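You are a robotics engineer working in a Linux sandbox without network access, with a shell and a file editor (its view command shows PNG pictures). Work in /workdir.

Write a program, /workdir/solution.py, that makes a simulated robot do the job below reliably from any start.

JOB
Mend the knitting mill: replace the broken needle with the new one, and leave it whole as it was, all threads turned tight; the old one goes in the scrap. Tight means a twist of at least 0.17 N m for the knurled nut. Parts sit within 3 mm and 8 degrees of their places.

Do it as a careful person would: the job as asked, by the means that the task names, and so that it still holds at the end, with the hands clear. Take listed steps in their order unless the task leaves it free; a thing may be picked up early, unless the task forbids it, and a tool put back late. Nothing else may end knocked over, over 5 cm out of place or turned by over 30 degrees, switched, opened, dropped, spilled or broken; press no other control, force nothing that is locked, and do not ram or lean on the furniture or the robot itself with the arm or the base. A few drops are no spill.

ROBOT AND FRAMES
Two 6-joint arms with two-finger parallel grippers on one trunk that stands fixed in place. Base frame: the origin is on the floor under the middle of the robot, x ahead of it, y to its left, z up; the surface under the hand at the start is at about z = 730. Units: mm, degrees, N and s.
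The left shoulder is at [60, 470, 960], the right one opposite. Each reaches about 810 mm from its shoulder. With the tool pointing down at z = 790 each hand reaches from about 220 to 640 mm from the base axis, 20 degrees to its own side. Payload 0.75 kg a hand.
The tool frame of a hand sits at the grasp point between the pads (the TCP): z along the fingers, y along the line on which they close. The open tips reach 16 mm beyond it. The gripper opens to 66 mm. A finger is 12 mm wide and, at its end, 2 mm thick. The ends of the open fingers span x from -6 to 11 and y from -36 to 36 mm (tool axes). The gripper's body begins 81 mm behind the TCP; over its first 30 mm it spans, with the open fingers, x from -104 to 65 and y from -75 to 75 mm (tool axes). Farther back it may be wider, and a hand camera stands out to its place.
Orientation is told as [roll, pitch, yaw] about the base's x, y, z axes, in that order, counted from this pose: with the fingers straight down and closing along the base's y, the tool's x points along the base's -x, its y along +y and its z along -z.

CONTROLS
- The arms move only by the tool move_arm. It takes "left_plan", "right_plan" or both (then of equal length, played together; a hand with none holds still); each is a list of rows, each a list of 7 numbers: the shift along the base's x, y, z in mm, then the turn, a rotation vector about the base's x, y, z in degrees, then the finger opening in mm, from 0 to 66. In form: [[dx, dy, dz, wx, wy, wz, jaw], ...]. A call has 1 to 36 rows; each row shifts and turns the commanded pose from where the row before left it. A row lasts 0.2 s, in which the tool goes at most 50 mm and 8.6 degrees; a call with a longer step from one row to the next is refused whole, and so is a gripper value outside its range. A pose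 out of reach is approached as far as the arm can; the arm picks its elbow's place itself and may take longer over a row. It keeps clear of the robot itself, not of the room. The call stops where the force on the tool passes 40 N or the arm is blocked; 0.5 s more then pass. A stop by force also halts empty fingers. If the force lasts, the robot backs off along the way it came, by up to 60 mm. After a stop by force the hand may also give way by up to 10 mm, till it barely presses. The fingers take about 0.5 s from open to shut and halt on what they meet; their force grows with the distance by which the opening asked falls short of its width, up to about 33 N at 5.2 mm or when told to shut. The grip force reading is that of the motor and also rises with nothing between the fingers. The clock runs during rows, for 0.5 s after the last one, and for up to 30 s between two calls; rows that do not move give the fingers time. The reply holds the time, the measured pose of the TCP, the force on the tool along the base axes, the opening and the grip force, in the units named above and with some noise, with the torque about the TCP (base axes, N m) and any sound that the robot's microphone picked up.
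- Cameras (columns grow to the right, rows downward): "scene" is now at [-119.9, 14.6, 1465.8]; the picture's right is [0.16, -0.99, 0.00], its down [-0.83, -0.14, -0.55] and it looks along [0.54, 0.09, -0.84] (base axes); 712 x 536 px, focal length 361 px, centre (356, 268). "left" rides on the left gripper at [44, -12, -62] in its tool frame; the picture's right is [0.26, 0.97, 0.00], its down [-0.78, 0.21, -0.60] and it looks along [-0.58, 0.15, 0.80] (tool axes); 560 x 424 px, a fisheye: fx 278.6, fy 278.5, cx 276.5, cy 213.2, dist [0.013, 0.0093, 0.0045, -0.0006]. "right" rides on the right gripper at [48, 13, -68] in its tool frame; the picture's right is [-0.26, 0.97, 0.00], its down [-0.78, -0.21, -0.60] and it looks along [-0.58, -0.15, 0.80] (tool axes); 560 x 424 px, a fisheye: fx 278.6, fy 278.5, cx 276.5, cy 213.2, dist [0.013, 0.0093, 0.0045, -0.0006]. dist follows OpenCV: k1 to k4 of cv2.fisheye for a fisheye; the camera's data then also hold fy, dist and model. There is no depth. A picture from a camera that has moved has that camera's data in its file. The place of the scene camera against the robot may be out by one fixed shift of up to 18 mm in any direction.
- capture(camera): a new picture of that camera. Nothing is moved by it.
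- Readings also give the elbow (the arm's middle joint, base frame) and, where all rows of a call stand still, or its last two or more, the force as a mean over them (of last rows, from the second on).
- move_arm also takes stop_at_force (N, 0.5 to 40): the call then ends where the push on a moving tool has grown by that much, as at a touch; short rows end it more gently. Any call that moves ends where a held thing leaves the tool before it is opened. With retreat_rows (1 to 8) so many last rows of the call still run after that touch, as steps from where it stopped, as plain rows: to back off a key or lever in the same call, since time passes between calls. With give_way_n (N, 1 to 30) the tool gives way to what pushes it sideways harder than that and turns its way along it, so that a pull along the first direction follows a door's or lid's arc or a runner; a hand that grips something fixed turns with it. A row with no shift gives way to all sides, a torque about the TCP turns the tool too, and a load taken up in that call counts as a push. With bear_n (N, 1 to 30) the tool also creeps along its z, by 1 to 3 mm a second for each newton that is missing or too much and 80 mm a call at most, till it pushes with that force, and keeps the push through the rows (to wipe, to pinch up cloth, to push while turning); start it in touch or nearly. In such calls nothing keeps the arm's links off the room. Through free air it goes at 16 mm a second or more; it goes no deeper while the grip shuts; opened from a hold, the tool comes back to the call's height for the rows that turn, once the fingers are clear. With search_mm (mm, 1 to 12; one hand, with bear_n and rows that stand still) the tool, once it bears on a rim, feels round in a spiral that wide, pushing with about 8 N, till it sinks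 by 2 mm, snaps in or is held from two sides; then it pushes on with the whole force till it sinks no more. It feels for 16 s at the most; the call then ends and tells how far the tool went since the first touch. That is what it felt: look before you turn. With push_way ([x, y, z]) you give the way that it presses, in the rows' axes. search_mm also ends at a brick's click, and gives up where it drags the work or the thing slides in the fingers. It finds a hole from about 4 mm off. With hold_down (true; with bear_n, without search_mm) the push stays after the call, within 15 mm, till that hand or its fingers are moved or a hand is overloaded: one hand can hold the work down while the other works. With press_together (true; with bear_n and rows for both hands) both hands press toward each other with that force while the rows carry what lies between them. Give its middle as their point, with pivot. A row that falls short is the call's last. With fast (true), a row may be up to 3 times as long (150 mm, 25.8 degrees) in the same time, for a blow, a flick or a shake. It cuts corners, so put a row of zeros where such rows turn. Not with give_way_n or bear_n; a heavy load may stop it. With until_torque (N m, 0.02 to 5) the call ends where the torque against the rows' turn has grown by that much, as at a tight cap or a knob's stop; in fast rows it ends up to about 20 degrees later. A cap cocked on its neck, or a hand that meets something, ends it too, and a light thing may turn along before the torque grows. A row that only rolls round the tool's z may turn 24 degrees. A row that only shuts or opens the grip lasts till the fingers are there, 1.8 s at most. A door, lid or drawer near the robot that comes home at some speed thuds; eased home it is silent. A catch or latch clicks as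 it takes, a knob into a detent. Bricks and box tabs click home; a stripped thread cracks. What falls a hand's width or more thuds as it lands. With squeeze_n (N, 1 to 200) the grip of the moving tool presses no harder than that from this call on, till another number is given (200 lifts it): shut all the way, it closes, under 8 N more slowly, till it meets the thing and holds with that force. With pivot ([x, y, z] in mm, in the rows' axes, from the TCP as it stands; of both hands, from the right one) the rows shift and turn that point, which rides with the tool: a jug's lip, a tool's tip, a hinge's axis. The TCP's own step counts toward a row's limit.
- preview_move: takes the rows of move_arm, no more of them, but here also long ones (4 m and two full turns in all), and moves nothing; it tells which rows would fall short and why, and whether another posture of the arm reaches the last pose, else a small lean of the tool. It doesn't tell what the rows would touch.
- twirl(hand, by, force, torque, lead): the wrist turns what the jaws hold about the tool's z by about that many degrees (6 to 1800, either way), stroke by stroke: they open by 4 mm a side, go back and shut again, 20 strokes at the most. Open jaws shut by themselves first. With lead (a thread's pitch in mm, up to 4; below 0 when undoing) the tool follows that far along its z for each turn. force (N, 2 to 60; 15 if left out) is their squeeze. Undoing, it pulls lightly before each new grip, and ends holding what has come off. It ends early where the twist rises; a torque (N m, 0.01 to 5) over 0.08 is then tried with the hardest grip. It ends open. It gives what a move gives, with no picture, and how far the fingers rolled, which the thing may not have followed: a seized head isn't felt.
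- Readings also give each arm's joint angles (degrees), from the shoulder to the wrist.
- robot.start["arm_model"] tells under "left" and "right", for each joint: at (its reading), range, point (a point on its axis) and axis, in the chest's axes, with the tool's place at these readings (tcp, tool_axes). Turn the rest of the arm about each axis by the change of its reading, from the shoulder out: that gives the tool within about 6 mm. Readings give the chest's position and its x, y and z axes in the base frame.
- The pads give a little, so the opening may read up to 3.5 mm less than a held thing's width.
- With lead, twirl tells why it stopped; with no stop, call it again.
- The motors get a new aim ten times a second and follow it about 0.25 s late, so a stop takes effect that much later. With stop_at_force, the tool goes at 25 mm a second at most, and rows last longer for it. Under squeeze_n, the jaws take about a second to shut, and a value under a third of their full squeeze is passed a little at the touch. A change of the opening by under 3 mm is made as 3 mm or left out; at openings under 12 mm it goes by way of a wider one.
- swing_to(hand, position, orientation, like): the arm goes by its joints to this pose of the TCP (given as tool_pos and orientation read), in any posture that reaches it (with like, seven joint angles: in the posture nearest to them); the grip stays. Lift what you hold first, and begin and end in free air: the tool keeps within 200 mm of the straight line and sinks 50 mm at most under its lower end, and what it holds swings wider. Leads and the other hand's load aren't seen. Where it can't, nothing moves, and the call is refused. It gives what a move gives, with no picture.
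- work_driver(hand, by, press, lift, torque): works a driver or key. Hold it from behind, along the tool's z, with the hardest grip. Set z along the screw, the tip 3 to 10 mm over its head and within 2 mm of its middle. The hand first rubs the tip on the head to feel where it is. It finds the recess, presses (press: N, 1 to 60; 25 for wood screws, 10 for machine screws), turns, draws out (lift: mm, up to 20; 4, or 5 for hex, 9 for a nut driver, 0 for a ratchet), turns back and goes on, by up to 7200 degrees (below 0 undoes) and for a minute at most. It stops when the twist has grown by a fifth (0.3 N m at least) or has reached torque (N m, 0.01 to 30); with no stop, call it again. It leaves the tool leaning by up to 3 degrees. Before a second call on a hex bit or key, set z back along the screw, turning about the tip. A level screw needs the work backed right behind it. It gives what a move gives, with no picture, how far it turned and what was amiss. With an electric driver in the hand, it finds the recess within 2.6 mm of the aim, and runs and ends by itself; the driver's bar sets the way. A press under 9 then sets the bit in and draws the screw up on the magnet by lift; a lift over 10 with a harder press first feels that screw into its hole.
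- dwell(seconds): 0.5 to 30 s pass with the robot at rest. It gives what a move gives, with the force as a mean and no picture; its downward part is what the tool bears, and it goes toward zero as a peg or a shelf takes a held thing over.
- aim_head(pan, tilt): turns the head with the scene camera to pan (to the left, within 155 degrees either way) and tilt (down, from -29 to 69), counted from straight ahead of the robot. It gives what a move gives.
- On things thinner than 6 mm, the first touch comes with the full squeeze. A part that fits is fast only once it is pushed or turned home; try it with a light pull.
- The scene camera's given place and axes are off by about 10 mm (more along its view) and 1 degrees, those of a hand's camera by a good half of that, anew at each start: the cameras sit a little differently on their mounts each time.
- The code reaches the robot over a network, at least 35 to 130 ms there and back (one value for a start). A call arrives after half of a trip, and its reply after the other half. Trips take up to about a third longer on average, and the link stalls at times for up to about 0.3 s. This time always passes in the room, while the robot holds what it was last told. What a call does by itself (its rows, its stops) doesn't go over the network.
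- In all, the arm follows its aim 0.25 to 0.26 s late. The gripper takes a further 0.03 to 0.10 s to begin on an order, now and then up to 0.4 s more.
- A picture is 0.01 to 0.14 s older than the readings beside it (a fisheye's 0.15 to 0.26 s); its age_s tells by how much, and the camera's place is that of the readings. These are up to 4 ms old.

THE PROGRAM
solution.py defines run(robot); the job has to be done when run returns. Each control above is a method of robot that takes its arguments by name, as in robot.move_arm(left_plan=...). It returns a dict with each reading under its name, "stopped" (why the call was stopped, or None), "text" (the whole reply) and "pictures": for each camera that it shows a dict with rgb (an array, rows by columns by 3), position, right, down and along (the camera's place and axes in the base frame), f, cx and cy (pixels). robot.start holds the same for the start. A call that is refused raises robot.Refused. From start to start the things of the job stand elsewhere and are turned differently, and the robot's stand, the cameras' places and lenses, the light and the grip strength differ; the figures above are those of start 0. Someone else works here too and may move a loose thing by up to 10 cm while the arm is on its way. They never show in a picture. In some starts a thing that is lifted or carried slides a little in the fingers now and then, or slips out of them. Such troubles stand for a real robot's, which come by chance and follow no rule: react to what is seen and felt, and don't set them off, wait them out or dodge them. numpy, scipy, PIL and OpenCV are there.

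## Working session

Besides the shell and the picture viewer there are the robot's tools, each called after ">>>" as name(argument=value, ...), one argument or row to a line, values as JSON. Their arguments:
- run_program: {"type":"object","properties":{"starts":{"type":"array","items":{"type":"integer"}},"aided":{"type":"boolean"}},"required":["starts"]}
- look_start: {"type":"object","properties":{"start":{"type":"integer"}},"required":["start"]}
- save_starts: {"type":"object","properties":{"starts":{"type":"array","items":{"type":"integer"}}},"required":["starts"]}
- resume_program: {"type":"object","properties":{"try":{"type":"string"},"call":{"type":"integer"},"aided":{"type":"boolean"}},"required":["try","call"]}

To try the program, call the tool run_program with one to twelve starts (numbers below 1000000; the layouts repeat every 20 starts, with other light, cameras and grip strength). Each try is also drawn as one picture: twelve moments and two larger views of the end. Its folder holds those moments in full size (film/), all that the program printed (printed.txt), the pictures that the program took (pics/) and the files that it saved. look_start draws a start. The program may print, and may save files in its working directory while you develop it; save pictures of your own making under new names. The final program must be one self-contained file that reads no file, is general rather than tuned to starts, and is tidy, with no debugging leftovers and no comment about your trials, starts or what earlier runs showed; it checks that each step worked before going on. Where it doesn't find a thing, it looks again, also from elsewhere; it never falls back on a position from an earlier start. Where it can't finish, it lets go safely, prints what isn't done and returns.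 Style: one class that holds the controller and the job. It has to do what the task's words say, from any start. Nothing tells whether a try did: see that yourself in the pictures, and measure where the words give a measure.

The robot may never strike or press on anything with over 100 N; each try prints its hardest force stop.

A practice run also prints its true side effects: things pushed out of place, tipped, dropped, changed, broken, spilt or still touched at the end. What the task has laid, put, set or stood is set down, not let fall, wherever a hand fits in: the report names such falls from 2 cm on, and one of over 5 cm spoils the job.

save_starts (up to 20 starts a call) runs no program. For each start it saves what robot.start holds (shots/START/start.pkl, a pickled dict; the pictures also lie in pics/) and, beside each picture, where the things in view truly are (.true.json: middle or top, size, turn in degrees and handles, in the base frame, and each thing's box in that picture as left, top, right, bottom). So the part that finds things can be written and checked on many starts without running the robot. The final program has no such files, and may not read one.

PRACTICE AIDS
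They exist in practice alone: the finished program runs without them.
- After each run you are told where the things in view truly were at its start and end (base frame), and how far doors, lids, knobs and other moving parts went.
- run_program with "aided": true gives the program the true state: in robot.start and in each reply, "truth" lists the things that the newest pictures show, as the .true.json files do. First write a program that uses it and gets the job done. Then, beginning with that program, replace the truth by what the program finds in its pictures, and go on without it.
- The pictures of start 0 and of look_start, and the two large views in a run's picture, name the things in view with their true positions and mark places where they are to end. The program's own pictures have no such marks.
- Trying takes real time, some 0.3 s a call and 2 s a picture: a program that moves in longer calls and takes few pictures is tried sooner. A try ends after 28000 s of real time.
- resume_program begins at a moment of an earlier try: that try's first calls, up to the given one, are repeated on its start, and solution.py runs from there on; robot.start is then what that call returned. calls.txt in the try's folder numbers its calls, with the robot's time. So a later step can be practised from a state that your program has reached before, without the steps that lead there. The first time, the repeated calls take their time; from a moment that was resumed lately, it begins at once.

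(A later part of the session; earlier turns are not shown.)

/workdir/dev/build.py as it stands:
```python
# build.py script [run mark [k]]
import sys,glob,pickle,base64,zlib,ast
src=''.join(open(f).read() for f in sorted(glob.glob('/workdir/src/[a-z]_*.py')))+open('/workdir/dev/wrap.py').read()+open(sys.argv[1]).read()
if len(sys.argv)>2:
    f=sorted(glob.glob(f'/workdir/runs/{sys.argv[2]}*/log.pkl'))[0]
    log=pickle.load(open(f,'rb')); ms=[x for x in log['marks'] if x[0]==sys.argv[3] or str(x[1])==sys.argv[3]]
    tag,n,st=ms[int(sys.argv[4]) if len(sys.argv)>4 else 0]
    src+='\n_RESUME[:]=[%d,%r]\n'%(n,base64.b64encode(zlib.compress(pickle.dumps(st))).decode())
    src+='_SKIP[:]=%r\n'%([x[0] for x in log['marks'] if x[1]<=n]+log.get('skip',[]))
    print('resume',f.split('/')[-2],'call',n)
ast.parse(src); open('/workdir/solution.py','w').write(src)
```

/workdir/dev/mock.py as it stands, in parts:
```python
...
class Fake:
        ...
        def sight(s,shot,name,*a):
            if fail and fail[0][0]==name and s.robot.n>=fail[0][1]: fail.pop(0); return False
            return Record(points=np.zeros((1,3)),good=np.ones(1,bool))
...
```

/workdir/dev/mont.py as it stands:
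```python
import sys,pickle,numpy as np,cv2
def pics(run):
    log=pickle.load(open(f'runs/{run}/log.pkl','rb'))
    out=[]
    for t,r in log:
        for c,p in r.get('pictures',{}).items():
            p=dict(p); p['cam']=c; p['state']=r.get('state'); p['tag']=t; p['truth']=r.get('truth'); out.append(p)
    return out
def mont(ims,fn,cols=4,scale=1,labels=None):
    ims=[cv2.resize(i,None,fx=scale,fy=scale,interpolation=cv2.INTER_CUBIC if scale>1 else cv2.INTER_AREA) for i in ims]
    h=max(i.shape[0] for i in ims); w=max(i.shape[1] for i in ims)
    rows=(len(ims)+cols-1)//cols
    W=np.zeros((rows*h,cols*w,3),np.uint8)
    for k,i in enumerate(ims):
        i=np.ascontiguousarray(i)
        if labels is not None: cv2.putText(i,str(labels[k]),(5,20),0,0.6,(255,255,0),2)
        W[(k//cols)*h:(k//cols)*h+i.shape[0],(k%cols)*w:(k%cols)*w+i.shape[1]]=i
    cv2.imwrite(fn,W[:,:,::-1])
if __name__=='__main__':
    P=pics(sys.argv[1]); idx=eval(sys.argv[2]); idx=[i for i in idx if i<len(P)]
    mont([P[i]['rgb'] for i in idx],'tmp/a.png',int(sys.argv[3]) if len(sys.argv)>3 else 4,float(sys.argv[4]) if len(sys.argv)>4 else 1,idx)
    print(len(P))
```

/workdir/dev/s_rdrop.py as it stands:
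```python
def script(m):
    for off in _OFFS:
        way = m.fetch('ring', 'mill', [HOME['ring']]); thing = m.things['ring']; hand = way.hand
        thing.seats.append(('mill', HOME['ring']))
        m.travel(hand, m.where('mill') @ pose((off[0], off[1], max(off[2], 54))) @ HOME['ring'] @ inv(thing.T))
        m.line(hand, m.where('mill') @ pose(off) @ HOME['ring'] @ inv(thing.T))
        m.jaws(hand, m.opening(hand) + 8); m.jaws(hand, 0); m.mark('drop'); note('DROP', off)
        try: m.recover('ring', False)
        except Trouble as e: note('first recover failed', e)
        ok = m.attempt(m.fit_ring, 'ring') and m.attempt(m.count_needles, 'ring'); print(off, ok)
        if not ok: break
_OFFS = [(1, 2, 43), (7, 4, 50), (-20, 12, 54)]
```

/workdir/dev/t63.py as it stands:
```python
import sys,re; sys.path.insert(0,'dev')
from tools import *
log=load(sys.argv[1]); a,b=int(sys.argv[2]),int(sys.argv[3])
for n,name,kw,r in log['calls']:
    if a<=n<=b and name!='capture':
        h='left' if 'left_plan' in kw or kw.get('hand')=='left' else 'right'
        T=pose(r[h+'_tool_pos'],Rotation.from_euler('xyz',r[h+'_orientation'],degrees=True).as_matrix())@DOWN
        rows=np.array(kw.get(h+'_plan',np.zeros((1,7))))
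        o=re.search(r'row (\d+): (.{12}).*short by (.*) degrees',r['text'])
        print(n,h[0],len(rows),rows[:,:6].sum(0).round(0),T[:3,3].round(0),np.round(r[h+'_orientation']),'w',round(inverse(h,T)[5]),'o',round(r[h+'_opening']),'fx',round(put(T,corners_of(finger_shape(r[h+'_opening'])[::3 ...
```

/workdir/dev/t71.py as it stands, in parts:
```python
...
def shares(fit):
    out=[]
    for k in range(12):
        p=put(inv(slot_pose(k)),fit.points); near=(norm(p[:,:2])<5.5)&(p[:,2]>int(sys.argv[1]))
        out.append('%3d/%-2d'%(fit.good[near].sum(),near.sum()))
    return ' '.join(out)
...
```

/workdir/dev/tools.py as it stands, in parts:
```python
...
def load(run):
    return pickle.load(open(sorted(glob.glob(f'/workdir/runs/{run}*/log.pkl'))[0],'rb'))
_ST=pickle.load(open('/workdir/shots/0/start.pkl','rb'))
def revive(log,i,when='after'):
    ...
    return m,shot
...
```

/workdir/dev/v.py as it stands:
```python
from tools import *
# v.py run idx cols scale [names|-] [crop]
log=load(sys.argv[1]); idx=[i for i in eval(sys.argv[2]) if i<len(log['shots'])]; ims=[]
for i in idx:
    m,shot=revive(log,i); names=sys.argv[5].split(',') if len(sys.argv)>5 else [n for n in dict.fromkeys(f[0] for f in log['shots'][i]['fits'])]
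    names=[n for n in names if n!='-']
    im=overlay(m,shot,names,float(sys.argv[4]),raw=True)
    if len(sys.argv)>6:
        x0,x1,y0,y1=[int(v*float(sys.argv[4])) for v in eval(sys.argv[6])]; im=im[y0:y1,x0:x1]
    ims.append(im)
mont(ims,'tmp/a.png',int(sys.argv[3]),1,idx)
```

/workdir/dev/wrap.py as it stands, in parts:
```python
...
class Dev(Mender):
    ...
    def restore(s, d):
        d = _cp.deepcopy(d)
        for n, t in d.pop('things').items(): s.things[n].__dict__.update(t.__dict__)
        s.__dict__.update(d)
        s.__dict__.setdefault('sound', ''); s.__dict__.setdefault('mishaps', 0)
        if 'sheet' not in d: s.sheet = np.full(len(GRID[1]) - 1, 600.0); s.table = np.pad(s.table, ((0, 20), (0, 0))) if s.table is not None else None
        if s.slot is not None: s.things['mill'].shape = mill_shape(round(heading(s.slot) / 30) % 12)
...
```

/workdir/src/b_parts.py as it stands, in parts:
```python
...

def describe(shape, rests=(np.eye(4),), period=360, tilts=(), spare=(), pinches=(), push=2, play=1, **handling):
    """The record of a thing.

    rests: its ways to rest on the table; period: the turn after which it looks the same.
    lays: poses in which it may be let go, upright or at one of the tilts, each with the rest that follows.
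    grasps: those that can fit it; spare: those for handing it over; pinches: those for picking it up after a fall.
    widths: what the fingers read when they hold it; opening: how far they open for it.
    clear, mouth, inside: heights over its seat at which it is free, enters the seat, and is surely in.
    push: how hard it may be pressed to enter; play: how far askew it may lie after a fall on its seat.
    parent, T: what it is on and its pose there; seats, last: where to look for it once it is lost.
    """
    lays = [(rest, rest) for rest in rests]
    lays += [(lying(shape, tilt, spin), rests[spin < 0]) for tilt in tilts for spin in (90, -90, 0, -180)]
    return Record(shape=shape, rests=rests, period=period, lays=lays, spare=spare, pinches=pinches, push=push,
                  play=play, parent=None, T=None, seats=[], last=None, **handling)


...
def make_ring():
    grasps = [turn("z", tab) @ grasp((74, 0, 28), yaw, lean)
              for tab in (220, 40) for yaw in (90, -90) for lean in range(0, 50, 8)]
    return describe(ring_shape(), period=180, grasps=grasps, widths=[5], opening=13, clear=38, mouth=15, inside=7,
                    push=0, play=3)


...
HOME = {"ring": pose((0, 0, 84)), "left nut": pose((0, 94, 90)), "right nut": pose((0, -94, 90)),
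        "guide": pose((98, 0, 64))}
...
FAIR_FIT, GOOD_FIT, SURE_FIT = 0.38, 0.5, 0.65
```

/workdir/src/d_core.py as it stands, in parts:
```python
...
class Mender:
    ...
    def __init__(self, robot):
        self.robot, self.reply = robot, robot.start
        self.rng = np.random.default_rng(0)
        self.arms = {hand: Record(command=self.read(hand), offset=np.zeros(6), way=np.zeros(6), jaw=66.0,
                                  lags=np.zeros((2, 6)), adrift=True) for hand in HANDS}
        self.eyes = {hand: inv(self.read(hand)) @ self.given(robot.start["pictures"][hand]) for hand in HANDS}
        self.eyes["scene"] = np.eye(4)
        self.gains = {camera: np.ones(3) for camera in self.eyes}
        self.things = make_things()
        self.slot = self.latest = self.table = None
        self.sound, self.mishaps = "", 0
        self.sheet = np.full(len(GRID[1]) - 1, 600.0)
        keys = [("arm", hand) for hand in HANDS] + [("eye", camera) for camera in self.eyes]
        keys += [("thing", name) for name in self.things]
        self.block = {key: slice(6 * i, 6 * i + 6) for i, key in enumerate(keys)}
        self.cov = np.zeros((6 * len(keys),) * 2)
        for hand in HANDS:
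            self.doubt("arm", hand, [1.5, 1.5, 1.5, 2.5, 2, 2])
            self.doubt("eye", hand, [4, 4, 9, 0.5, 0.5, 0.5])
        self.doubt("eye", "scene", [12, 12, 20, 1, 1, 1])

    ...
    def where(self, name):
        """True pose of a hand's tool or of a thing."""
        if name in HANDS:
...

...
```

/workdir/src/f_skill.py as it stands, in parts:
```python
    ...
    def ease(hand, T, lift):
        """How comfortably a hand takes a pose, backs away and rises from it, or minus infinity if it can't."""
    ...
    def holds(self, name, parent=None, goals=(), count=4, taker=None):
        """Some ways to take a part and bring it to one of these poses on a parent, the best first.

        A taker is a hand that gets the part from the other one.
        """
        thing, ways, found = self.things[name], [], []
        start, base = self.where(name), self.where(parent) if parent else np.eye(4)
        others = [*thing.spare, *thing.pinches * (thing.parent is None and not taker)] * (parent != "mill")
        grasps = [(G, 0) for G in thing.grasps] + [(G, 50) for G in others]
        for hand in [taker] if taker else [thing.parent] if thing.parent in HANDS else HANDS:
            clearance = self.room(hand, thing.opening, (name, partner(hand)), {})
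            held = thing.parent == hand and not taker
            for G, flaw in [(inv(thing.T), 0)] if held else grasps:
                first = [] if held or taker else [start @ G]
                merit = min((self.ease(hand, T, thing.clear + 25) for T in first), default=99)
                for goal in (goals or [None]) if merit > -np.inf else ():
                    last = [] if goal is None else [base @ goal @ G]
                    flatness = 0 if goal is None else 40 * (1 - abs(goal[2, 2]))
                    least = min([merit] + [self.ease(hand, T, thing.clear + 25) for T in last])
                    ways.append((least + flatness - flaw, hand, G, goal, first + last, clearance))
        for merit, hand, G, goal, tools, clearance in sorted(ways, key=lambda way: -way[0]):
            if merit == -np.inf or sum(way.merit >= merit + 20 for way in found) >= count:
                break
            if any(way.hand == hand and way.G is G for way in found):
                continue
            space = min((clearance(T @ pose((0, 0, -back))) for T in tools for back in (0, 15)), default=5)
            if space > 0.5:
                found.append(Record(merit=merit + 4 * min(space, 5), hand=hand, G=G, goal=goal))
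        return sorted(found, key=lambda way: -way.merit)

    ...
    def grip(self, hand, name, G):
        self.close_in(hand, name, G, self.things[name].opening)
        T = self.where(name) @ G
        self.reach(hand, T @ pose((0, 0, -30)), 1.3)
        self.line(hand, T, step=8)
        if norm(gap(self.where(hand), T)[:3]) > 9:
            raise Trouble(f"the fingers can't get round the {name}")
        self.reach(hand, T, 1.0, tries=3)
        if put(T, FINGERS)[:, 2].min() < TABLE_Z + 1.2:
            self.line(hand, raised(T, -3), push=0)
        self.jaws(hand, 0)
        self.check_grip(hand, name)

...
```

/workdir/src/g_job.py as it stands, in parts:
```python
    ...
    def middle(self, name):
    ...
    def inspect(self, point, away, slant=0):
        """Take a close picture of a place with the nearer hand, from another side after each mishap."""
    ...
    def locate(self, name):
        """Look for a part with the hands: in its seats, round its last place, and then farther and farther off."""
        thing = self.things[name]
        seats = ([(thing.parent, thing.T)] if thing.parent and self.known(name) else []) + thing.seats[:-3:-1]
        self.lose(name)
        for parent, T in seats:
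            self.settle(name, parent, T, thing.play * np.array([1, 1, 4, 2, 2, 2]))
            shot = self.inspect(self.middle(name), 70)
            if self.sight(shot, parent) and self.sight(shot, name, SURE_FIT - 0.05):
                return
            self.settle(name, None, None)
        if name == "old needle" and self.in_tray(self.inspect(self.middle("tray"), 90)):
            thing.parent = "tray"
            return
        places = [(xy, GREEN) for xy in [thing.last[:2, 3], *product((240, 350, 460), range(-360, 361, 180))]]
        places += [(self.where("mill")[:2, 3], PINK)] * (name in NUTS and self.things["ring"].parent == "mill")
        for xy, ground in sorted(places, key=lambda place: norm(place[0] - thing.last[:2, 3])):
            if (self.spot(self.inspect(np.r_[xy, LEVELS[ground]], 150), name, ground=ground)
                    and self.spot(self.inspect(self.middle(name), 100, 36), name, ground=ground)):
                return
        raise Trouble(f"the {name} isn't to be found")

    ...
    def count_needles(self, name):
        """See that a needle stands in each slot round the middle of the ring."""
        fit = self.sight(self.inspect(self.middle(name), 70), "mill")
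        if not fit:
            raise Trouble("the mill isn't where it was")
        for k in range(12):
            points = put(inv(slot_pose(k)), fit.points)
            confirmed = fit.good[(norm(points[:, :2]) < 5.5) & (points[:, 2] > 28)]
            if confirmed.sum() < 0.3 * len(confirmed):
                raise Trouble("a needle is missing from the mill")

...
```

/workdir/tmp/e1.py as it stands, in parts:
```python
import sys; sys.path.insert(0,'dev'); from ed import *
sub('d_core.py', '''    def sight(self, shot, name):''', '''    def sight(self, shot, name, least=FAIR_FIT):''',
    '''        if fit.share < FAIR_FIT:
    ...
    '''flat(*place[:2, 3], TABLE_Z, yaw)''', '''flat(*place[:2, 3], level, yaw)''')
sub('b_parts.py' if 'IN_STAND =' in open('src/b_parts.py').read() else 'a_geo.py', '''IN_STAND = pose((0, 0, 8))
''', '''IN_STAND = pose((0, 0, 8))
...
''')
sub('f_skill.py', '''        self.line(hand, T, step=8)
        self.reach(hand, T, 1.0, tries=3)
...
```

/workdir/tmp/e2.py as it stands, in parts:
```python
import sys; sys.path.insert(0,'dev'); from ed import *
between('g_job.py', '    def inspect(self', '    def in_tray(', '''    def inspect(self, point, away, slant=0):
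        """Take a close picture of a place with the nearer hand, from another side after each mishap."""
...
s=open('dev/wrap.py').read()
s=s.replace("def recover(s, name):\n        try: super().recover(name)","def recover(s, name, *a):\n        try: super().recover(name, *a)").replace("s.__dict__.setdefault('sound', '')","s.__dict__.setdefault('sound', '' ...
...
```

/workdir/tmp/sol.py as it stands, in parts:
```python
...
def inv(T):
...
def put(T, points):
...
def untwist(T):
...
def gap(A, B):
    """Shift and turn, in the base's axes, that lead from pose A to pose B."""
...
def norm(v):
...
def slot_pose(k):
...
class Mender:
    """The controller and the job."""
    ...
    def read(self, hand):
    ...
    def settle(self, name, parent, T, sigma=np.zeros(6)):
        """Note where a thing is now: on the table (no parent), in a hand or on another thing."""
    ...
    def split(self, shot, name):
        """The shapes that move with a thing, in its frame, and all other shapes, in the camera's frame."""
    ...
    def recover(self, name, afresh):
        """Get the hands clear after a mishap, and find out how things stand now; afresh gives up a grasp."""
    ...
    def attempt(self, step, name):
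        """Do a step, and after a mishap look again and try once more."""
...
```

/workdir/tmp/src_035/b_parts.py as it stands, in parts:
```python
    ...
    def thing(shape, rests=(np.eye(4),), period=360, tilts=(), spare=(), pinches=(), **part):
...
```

```bash
cd /workdir && python - <<'E'
import sys; sys.path.insert(0,'dev'); from ed import *
sub('g_job.py','''            self.settle(name, parent, T, thing.play * np.array([1, 1, 4, 2, 2, 2]))
            shot = self.inspect(self.middle(name), 70)
            if self.sight(shot, parent) and self.sight(shot, name, SURE_FIT - 0.05):
''','''            self.settle(name, parent, T, thing.play)
            shot = self.inspect(self.middle(name), 70)
            self.sight(shot, parent)
            if self.sight(shot, name, SURE_FIT - 0.05) and self.sight(shot, parent):
''')
sub('b_parts.py','''def describe(shape, rests=(np.eye(4),), period=360, tilts=(), spare=(), pinches=(), push=2, play=1, **handling):''',
'''def describe(shape, rests=(np.eye(4),), period=360, tilts=(), spare=(), pinches=(), push=2, play=(1, 1, 4, 2, 2, 2),
             **handling):''','push=0, play=3)','push=0, play=(18, 18, 18, 12, 12, 8))')
E
cat > dev/t72.py <<'E'
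from tools import *
for run,idx in (('043_start405',(2,14,26,21)),('041_start405',(1,))):
 log=load(run)
 for i in idx:
  for seed in range(3):
    m,shot=revive(log,i); m.rng=np.random.default_rng(seed); t0=time.time()
    m.settle('ring','mill',HOME['ring'],m.things['ring'].play)
    fs=[Mender.sight(m,shot,'mill'),Mender.sight(m,shot,'ring',0.6),Mender.sight(m,shot,'mill')]
    print(i,[f and round(f.share,2) for f in fs],untwist(inv(HOME['ring'])@m.things['ring'].T).round(1),round(time.time()-t0,1))
E
cd dev && python t72.py
```

```text
2 [np.float64(0.92), np.float64(0.85), np.float64(0.92)] [-0.3  0.1 -0.1 -0.3 -0.1 -0.2] 0.5
2 [np.float64(0.92), np.float64(0.85), np.float64(0.92)] [-0.3  0.1 -0.1 -0.3 -0.1 -0.2] 0.5
2 [np.float64(0.92), np.float64(0.85), np.float64(0.92)] [-0.3  0.1 -0.1 -0.3 -0.1 -0.2] 0.5
14 [np.float64(0.62), np.float64(0.9), np.float64(0.91)] [-2.2  1.6 15.5 -0.2 -0.5 -3.7] 1.3
14 [np.float64(0.62), np.float64(0.9), np.float64(0.91)] [-2.2  1.6 15.5 -0.2 -0.5 -3.7] 1.3
14 [np.float64(0.62), np.float64(0.9), np.float64(0.91)] [-2.2  1.6 15.5 -0.2 -0.5 -3.7] 1.3
26 [np.float64(0.39), np.float64(0.92), np.float64(0.78)] [-32.9   8.7  11.8  -7.  -29.1  -4.2] 1.3
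26 [np.float64(0.39), np.float64(0.92), np.float64(0.78)] [-32.9   8.7  11.8  -7.  -29.1  -4.2] 1.3
26 [np.float64(0.39), np.float64(0.92), np.float64(0.79)] [-32.9   8.7  11.8  -7.1 -29.1  -4.2] 1.3
21 [np.float64(0.89), np.float64(0.84), np.float64(0.9)] [ 0.   0.3  0.1 -0.3  0.2 -0.1] 0.5
21 [np.float64(0.89), np.float64(0.84), np.float64(0.9)] [ 0.   0.3  0.1 -0.3  0.2 -0.1] 0.5
21 [np.float64(0.89), np.float64(0.84), np.float64(0.9)] [ 0.   0.3  0.1 -0.3  0.2 -0.1] 0.5
1 [np.float64(0.61), np.float64(0.93), np.float64(0.92)] [ 0.1  2.9 15.2  0.2 -0.2  0. ] 1.3
1 [np.float64(0.61), np.float64(0.93), np.float64(0.93)] [ 0.1  2.9 15.2  0.2 -0.2  0. ] 1.2
1 [np.float64(0.61), np.float64(0.93), np.float64(0.93)] [ 0.1  2.9 15.2  0.2 -0.2  0. ] 1.2
```

```bash
cd /workdir && python - <<'E'
p='dev/s_rdrop.py'; t=open(p).read()
t=t.replace("def script(m):\n","def script(m):\n    m.recover('ring', False); print(m.attempt(m.fit_ring, 'ring') and m.attempt(m.count_needles, 'ring'))\n").replace("_OFFS = [(1, 2, 43), (7, 4, 50), (-20, 12, 54)]","_OFFS = [(10, -25, 56), (-45, -30, 58)]\n_SKIP=[]")
t=t.replace("def script(m):\n","def script(m):\n    _SKIP.clear()\n").replace("\n_SKIP=[]","")
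open('dev/s_rdrop2.py','w').write(t)
E
python dev/build.py dev/s_rdrop2.py 043_start405 drop 2; tail -3 runs/043_start405/calls.txt | cut -c1-100
```

```text
resume 043_start405 call 354
397 751.0 s capture
398 753.4 s move_arm
399 753.5 s capture
```

>>> resume_program(
  try="043_start405",
  call=354,
)

```text
start 405: the program ran to its end; ended at 839 s after 91 calls; force stops 0; side effects: none; picture: runs/044_start405/film.png
truly, at the start (base frame, mm): knitting mill middle [310.0, -34.0, 779.0], turned -97.0 degrees; needle middle [299.0, -87.0, 816.0], turned -97.0 degrees; needle middle [327.0, -84.0, 816.0], turned -67.0 degrees; needle middle [349.0, -67.0, 816.0], turned -37.0 degrees; needle middle [360.0, -41.0, 816.0], turned -7.0 degrees; needle middle [356.0, -13.0, 816.0], turned 23.0 degrees; needle middle [339.0, 9.0, 816.0], turned 53.0 degrees; needle middle [314.0, 20.0, 816.0], turned 83.0 degrees; needle middle [286.0, 16.0, 816.0], turned 113.0 degrees; needle middle [482.0, -296.0, 774.0], turned -83.0 degrees; needle middle [253.0, -27.0, 816.0], turned 173.0 degrees; needle middle [257.0, -55.0, 816.0], turned -157.0 degrees; needle middle [274.0, -77.0, 816.0], turned -127.0 degrees; needle ring middle [307.0, -34.0, 828.0], turned -97.0 degrees; yarn guide middle [387.0, -44.0, 825.0], turned -97.0 degrees; knurled nut middle [319.0, 59.0, 830.0], turned -97.0 degrees
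truly, at the end (base frame, mm): knitting mill middle [309.0, -35.0, 779.0], turned -97.0 degrees; needle middle [299.0, -88.0, 816.0], turned -97.0 degrees; needle middle [327.0, -84.0, 816.0], turned -67.0 degrees; needle middle [349.0, -67.0, 816.0], turned -37.0 degrees; needle middle [360.0, -41.0, 816.0], turned -7.0 degrees; needle middle [355.0, -13.0, 816.0], turned 23.0 degrees; needle middle [339.0, 8.0, 816.0], turned 53.0 degrees; needle middle [311.0, 19.0, 816.0], turned 83.0 degrees; needle middle [285.0, 16.0, 816.0], turned 113.0 degrees; needle middle [263.0, -1.0, 816.0], turned 143.0 degrees; needle middle [252.0, -27.0, 816.0], turned 173.0 degrees; needle middle [255.0, -55.0, 816.0], turned -157.0 degrees; needle middle [273.0, -76.0, 816.0], turned -127.0 degrees; needle ring middle [268.0, -19.0, 838.0], turned -103.0 degrees; yarn guide middle [405.0, -30.0, 826.0], turned 172.0 degrees; knurled nut middle [391.0, 391.0, 741.0], turned 46.0 degrees
fit_ring: the fingers can't get round the ring
fit_ring: the fingers can't get round the ring
fit_ring: the fingers can't get round the ring
fit_ring: the fingers can't get round the ring
fit_ring: the fingers can't get round the ring
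fit_ring: the fingers can't get round the ring
fit_ring: the fingers can't get round the ring
fit_ring: the fingers can't get round the ring
False
~~~~^^^^^^^^^^^^^^^^^^^^^^^
  File "solution.py", line 1844, in grip
    note('grip', hand, name, untwist(G @ DOWN).round(0), inverse(hand, s.where(name) @ G).round(0)); return super().grip(hand, name, G)
                                                                                                            ~~~~~~~~~~~~^^^^^^^^^^^^^^^
  File "solution.py", line 1213, in grip
    raise Trouble(f"the fingers can't get round the {name}")
<run_path>.Trouble: the fingers can't get round the ring
```

```bash
cd /workdir && rm -rf runs/044_*/pics; cut -c1-190 runs/044_start405/notes.txt | grep -v scene | head -14;  python dev/t63.py 044_start405 360 366 | cut -c1-260;  python dev/v.py 044_start405 "[1,2]" 2 1.5
```

```text
358  208 pic 1 right mill True 0.42 0.34 [-0.2 -0.1  0.8  0.  -0.   0. ]
358  208 pic 1 right ring True 0.9 0.94 [-32.9   8.7  11.8  -7.1 -29.2  -4.2]
358  209 pic 1 right mill True 0.8 0.82 [-0.1  0.  -0.1 -0.   0.   0. ]
358  209 == mark recovered t 660.3
358  209 grip right ring [-57. -48.  28.   0.  -0. 130.] [ 83.  33.  93. -31.  67. -18.]
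360  214 pic 2 right mill True 0.72 0.77 [ 1.  -0.6 -0.2 -0.1 -0.  -0.1]
362  215   ! move_arm ['t: 667.8', "right hand out of reach, approached as far as the arm can: row 1 (row 1: the arm would meet the robot's body; short by 5.0 mm and 0.0 degrees)"]
362  215 TROUBLE Trouble("the fingers can't get round the ring") ['fit_ring', 'fetch', 'pick_up', 'grip', 'grip']
362  215 == mark trouble t 667.8
369  228 pic 4 right mill True 0.75 0.7 [-0.7  0.5  0.1  0.   0.   0.1]
369  228 pic 4 right ring True 0.84 0.92 [ 0.1 -0.1 -0.1  0.2 -0.   0. ]
369  228 pic 4 right mill True 0.77 0.71 [-0.  0. -0.  0. -0.  0.]
369  228 == mark recovered t 683.4
369  228 grip right ring [-57. -48.  28.   0.  -0. 130.] [ 83.  33.  93. -31.  67. -18.]
361 r 3 [ 10.  -4. -13.  -0.  -0.  -0.] [180. -40. 850.] [-21.  21. 114.] w -17 o 13 fx 123 px 39 
362 r 6 [ 14.  -6. -26.   0.   0.   0.] [181. -40. 847.] [-21.  21. 114.] w -17 o 13 fx 124 px 41 ('1', '5.0 mm and 0.0')
363 r 4 [0. 0. 0. 0. 0. 0.] [182. -40. 847.] [-21.  21. 114.] w -17 o 23 fx 121 px 41 
364 r 7 [-22.  14.  62.   2.   0.   0.] [160. -32. 890.] [-21.  21. 114.] w -19 o 23 fx 99 px 20 
365 r 1 [0. 0. 0. 0. 0. 0.] [160. -32. 890.] [-21.  21. 114.] w -19 o 23 fx 99 px 20 
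366 r 28 [ 136. -364.  115.   30.   10. -100.] [ 298. -392. 1012.] [-0. -3. 15.] w 4 o 23 fx 268 px 223 
```

View /workdir/tmp/a.png

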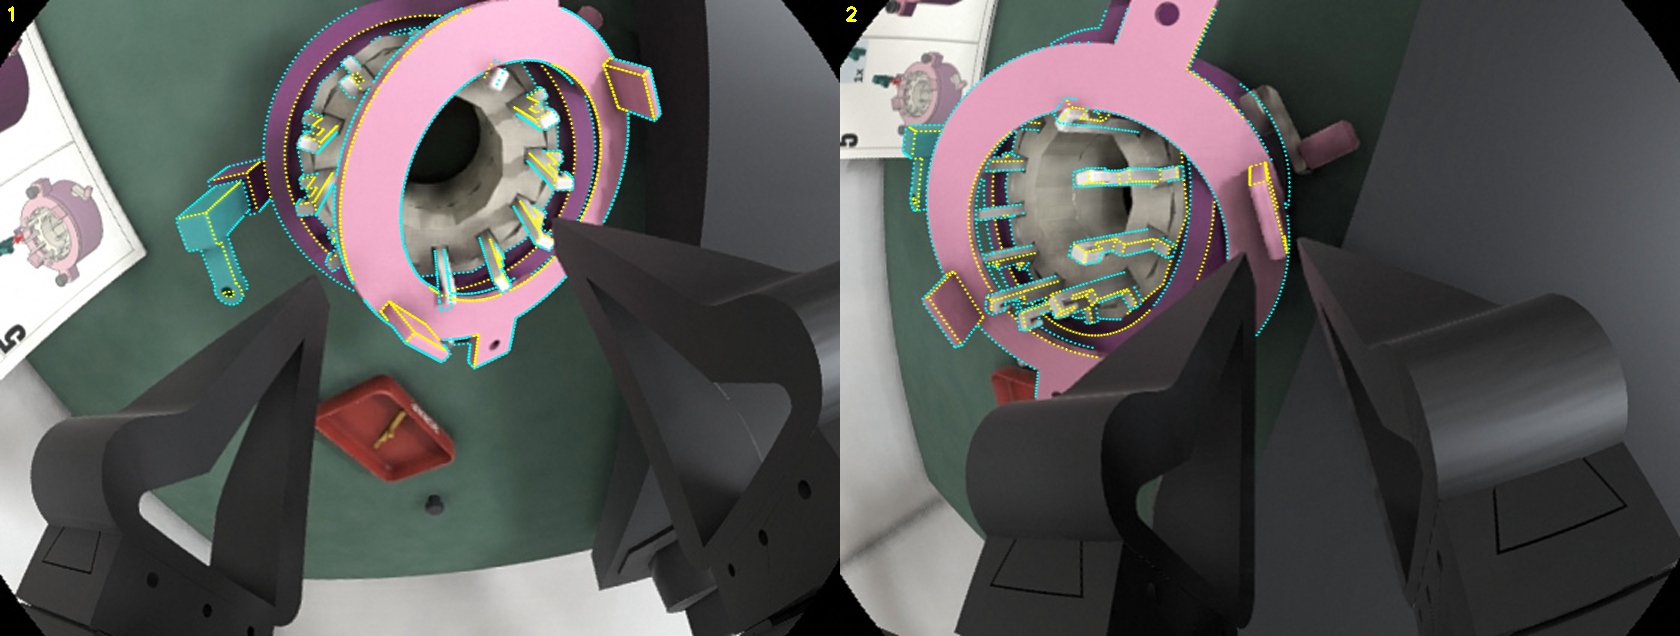

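```bash
cd /workdir && python - <<'E'
import sys; sys.path.insert(0,'dev'); from ed import *
sub('f_skill.py','''                merit = min((self.ease(hand, T, thing.clear + 25) for T in first), default=99)
''','''                merit = min((self.ease(hand, T, thing.clear + 25) for T in first), default=99)
                flaw += sum(60 * np.exp(-norm(gap(T, missed) / np.repeat([40, 200], 3)))
                            for T, missed in product(first, self.missed))
''','''        if norm(gap(self.where(hand), T)[:3]) > 9:
''','''        if norm(gap(self.where(hand), T)[:3]) > 9:
            self.missed.append(T)
''')
sub('d_core.py','''self.sound, self.mishaps = "", 0''','''self.sound, self.mishaps, self.missed = "", 0, []''')
p='dev/wrap.py'; t=open(p).read(); t=t.replace("s.__dict__.setdefault('mishaps', 0)","s.__dict__.setdefault('mishaps', 0); s.__dict__.setdefault('missed', [])"); open(p,'w').write(t)
E
python dev/build.py dev/s_rdrop2.py 043_start405 drop 2
```

```text
resume 043_start405 call 354
```

>>> resume_program(
  try="043_start405",
  call=354,
)

```text
start 405: the program ran to its end; ended at 913 s after 154 calls; force stops 0; side effects: none; picture: runs/045_start405/film.png
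truly, at the start (base frame, mm): knitting mill middle [310.0, -34.0, 779.0], turned -97.0 degrees; needle middle [299.0, -87.0, 816.0], turned -97.0 degrees; needle middle [327.0, -84.0, 816.0], turned -67.0 degrees; needle middle [349.0, -67.0, 816.0], turned -37.0 degrees; needle middle [360.0, -41.0, 816.0], turned -7.0 degrees; needle middle [356.0, -13.0, 816.0], turned 23.0 degrees; needle middle [339.0, 9.0, 816.0], turned 53.0 degrees; needle middle [314.0, 20.0, 816.0], turned 83.0 degrees; needle middle [286.0, 16.0, 816.0], turned 113.0 degrees; needle middle [482.0, -296.0, 774.0], turned -83.0 degrees; needle middle [253.0, -27.0, 816.0], turned 173.0 degrees; needle middle [257.0, -55.0, 816.0], turned -157.0 degrees; needle middle [274.0, -77.0, 816.0], turned -127.0 degrees; needle ring middle [307.0, -34.0, 828.0], turned -97.0 degrees; yarn guide middle [387.0, -44.0, 825.0], turned -97.0 degrees; knurled nut middle [319.0, 59.0, 830.0], turned -97.0 degrees
truly, at the end (base frame, mm): knitting mill middle [309.0, -35.0, 779.0], turned -98.0 degrees; needle middle [298.0, -88.0, 816.0], turned -98.0 degrees; needle middle [326.0, -84.0, 816.0], turned -68.0 degrees; needle middle [349.0, -67.0, 816.0], turned -38.0 degrees; needle middle [360.0, -41.0, 816.0], turned -8.0 degrees; needle middle [357.0, -14.0, 816.0], turned 22.0 degrees; needle middle [339.0, 9.0, 816.0], turned 52.0 degrees; needle middle [314.0, 19.0, 816.0], turned 82.0 degrees; needle middle [285.0, 15.0, 816.0], turned 112.0 degrees; needle middle [264.0, -1.0, 816.0], turned 142.0 degrees; needle middle [253.0, -27.0, 816.0], turned 172.0 degrees; needle middle [256.0, -55.0, 816.0], turned -158.0 degrees; needle middle [273.0, -78.0, 816.0], turned -128.0 degrees; needle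 ring middle [307.0, -35.0, 828.0], turned -98.0 degrees; yarn guide middle [406.0, -31.0, 826.0], turned 171.0 degrees; knurled nut middle [391.0, 391.0, 741.0], turned 46.0 degrees
fit_ring: the fingers can't get round the ring
True
(10, -25, 56) True
count_needles: a needle is missing from the mill
(-45, -30, 58) True
```

```bash
cd /workdir && rm -rf runs/045_*/pics; cut -c1-150 runs/045_start405/notes.txt | grep -v scene | tail -14; cat > dev/t73.py <<'E'
from tools import *
def shares(fit):
    out=[]
    for k in range(12):
        p=put(inv(slot_pose(k)),fit.points); near=(norm(p[:,:2])<5.5)&(p[:,2]>28)
        out.append('%3d/%-2d'%(fit.good[near].sum(),near.sum()))
    return ' '.join(out)
for run in sys.argv[1:]:
  import glob
  for d in sorted(glob.glob(f'/workdir/runs/{run}*')):
    log=load(d.split('/')[-1])
    ns=[n for tag,n,_ in log['marks'] if tag.startswith('count') or tag=='trouble']
    for i,s in enumerate(log['shots']):
        if s['n'] in ns:
            m,shot=revive(log,i); f=Mender.sight(m,shot,'mill')
            if f: print(d[-3:],'%2d'%i,shares(f))
E
cd dev; python t73.py 045 043 042 041
```

```text
494  307   sink 2.0 [ 0.5 -1.4  3.1 -0.3 -0.1  0.1] [-8.4, 11.2, 7.7]
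495  310   sink 4.0 [ 0.7 -1.3  3.2 -0.3 -0.1  0.1] [-7.8, 10.6, 10.9]
499  317 pic 28 left mill True 0.72 0.62 [-0.1 -0.5 -0.2 -0.1 -0.  -0. ]
499  317 pic 28 left ring True 0.88 0.67 [ 0.  -1.2 -0.3  0.3  0.  -0.1]
499  317 == mark fit_ring ring t 890.8
502  325 pic 29 right mill True 0.86 0.86 [-0.2 -0.8 -0.1 -0.1  0.   0.1]
502  325 TROUBLE Trouble('a needle is missing from the mill') ['count_needles']
502  325 == mark trouble t 900.9
506  334 pic 31 right mill True 0.84 0.86 [ 0.1 -0.2 -0.1 -0.1 -0.  -0. ]
506  334 pic 31 right ring True 0.85 0.97 [ 0.1 -0.3  0.2  0.   0.  -0.2]
506  334 pic 31 right mill True 0.86 0.87 [ 0. -0. -0. -0. -0.  0.]
506  334 == mark recovered t 910.7
508  336 pic 32 right mill True 0.87 0.87 [ 0.  0.  0. -0. -0.  0.]
508  336 == mark count_needles ring t 912.7
405 10  37/42  57/57  35/43  36/38  37/42  34/37   7/7   12/15   8/10  29/40  37/40  37/38
405 21  39/41  36/41  43/55  39/41  34/41  40/42  37/40   5/6   12/14   3/6   37/40  39/40
405 29  37/42  37/41  35/42  53/53  37/42  30/36  40/42  36/38   8/9    8/14   3/10  34/38
405 32  37/43  52/52  36/44  38/40  36/43  38/41   6/6   12/14   7/9   30/37  32/39  38/39
405  9  40/41  51/51  38/41  40/42  36/40  35/38   7/7   14/14   9/9   39/39  41/43  43/44
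405 21  42/43  39/44  53/53  42/45  45/45  40/41  37/37   7/9   13/14   6/6   39/39  38/38
405  4  41/42  40/44  34/42  53/53  40/44  39/43  41/41  37/38   5/5   12/12   7/7   37/37
405  8  41/43  54/56  42/44  39/42  39/43  34/39   5/6   13/15   7/7   38/39  41/42  41/42
```

```bash
cd /workdir && sed -i 's/confirmed.sum() < 0.3 \* len/confirmed.sum() < 0.25 * len/' src/g_job.py && python dev/unused.py; awk 'length>120' src/*.py; timeout 500 python dev/mock.py 2 19; rm -rf tmp/src_046; cp -r src tmp/src_046; python dev/build.py dev/full.py; df -h /workdir | tail -1
```

```text
unused def run
unused def __init__
undefined set()
ring goal 0 58
The mill is mended.
layout 2 calls 389 cpu 13

ring goal 0 56
The mill is mended.
layout 19 calls 401 cpu 16

/dev/vda        252G  3.2G   78G   4% /
```

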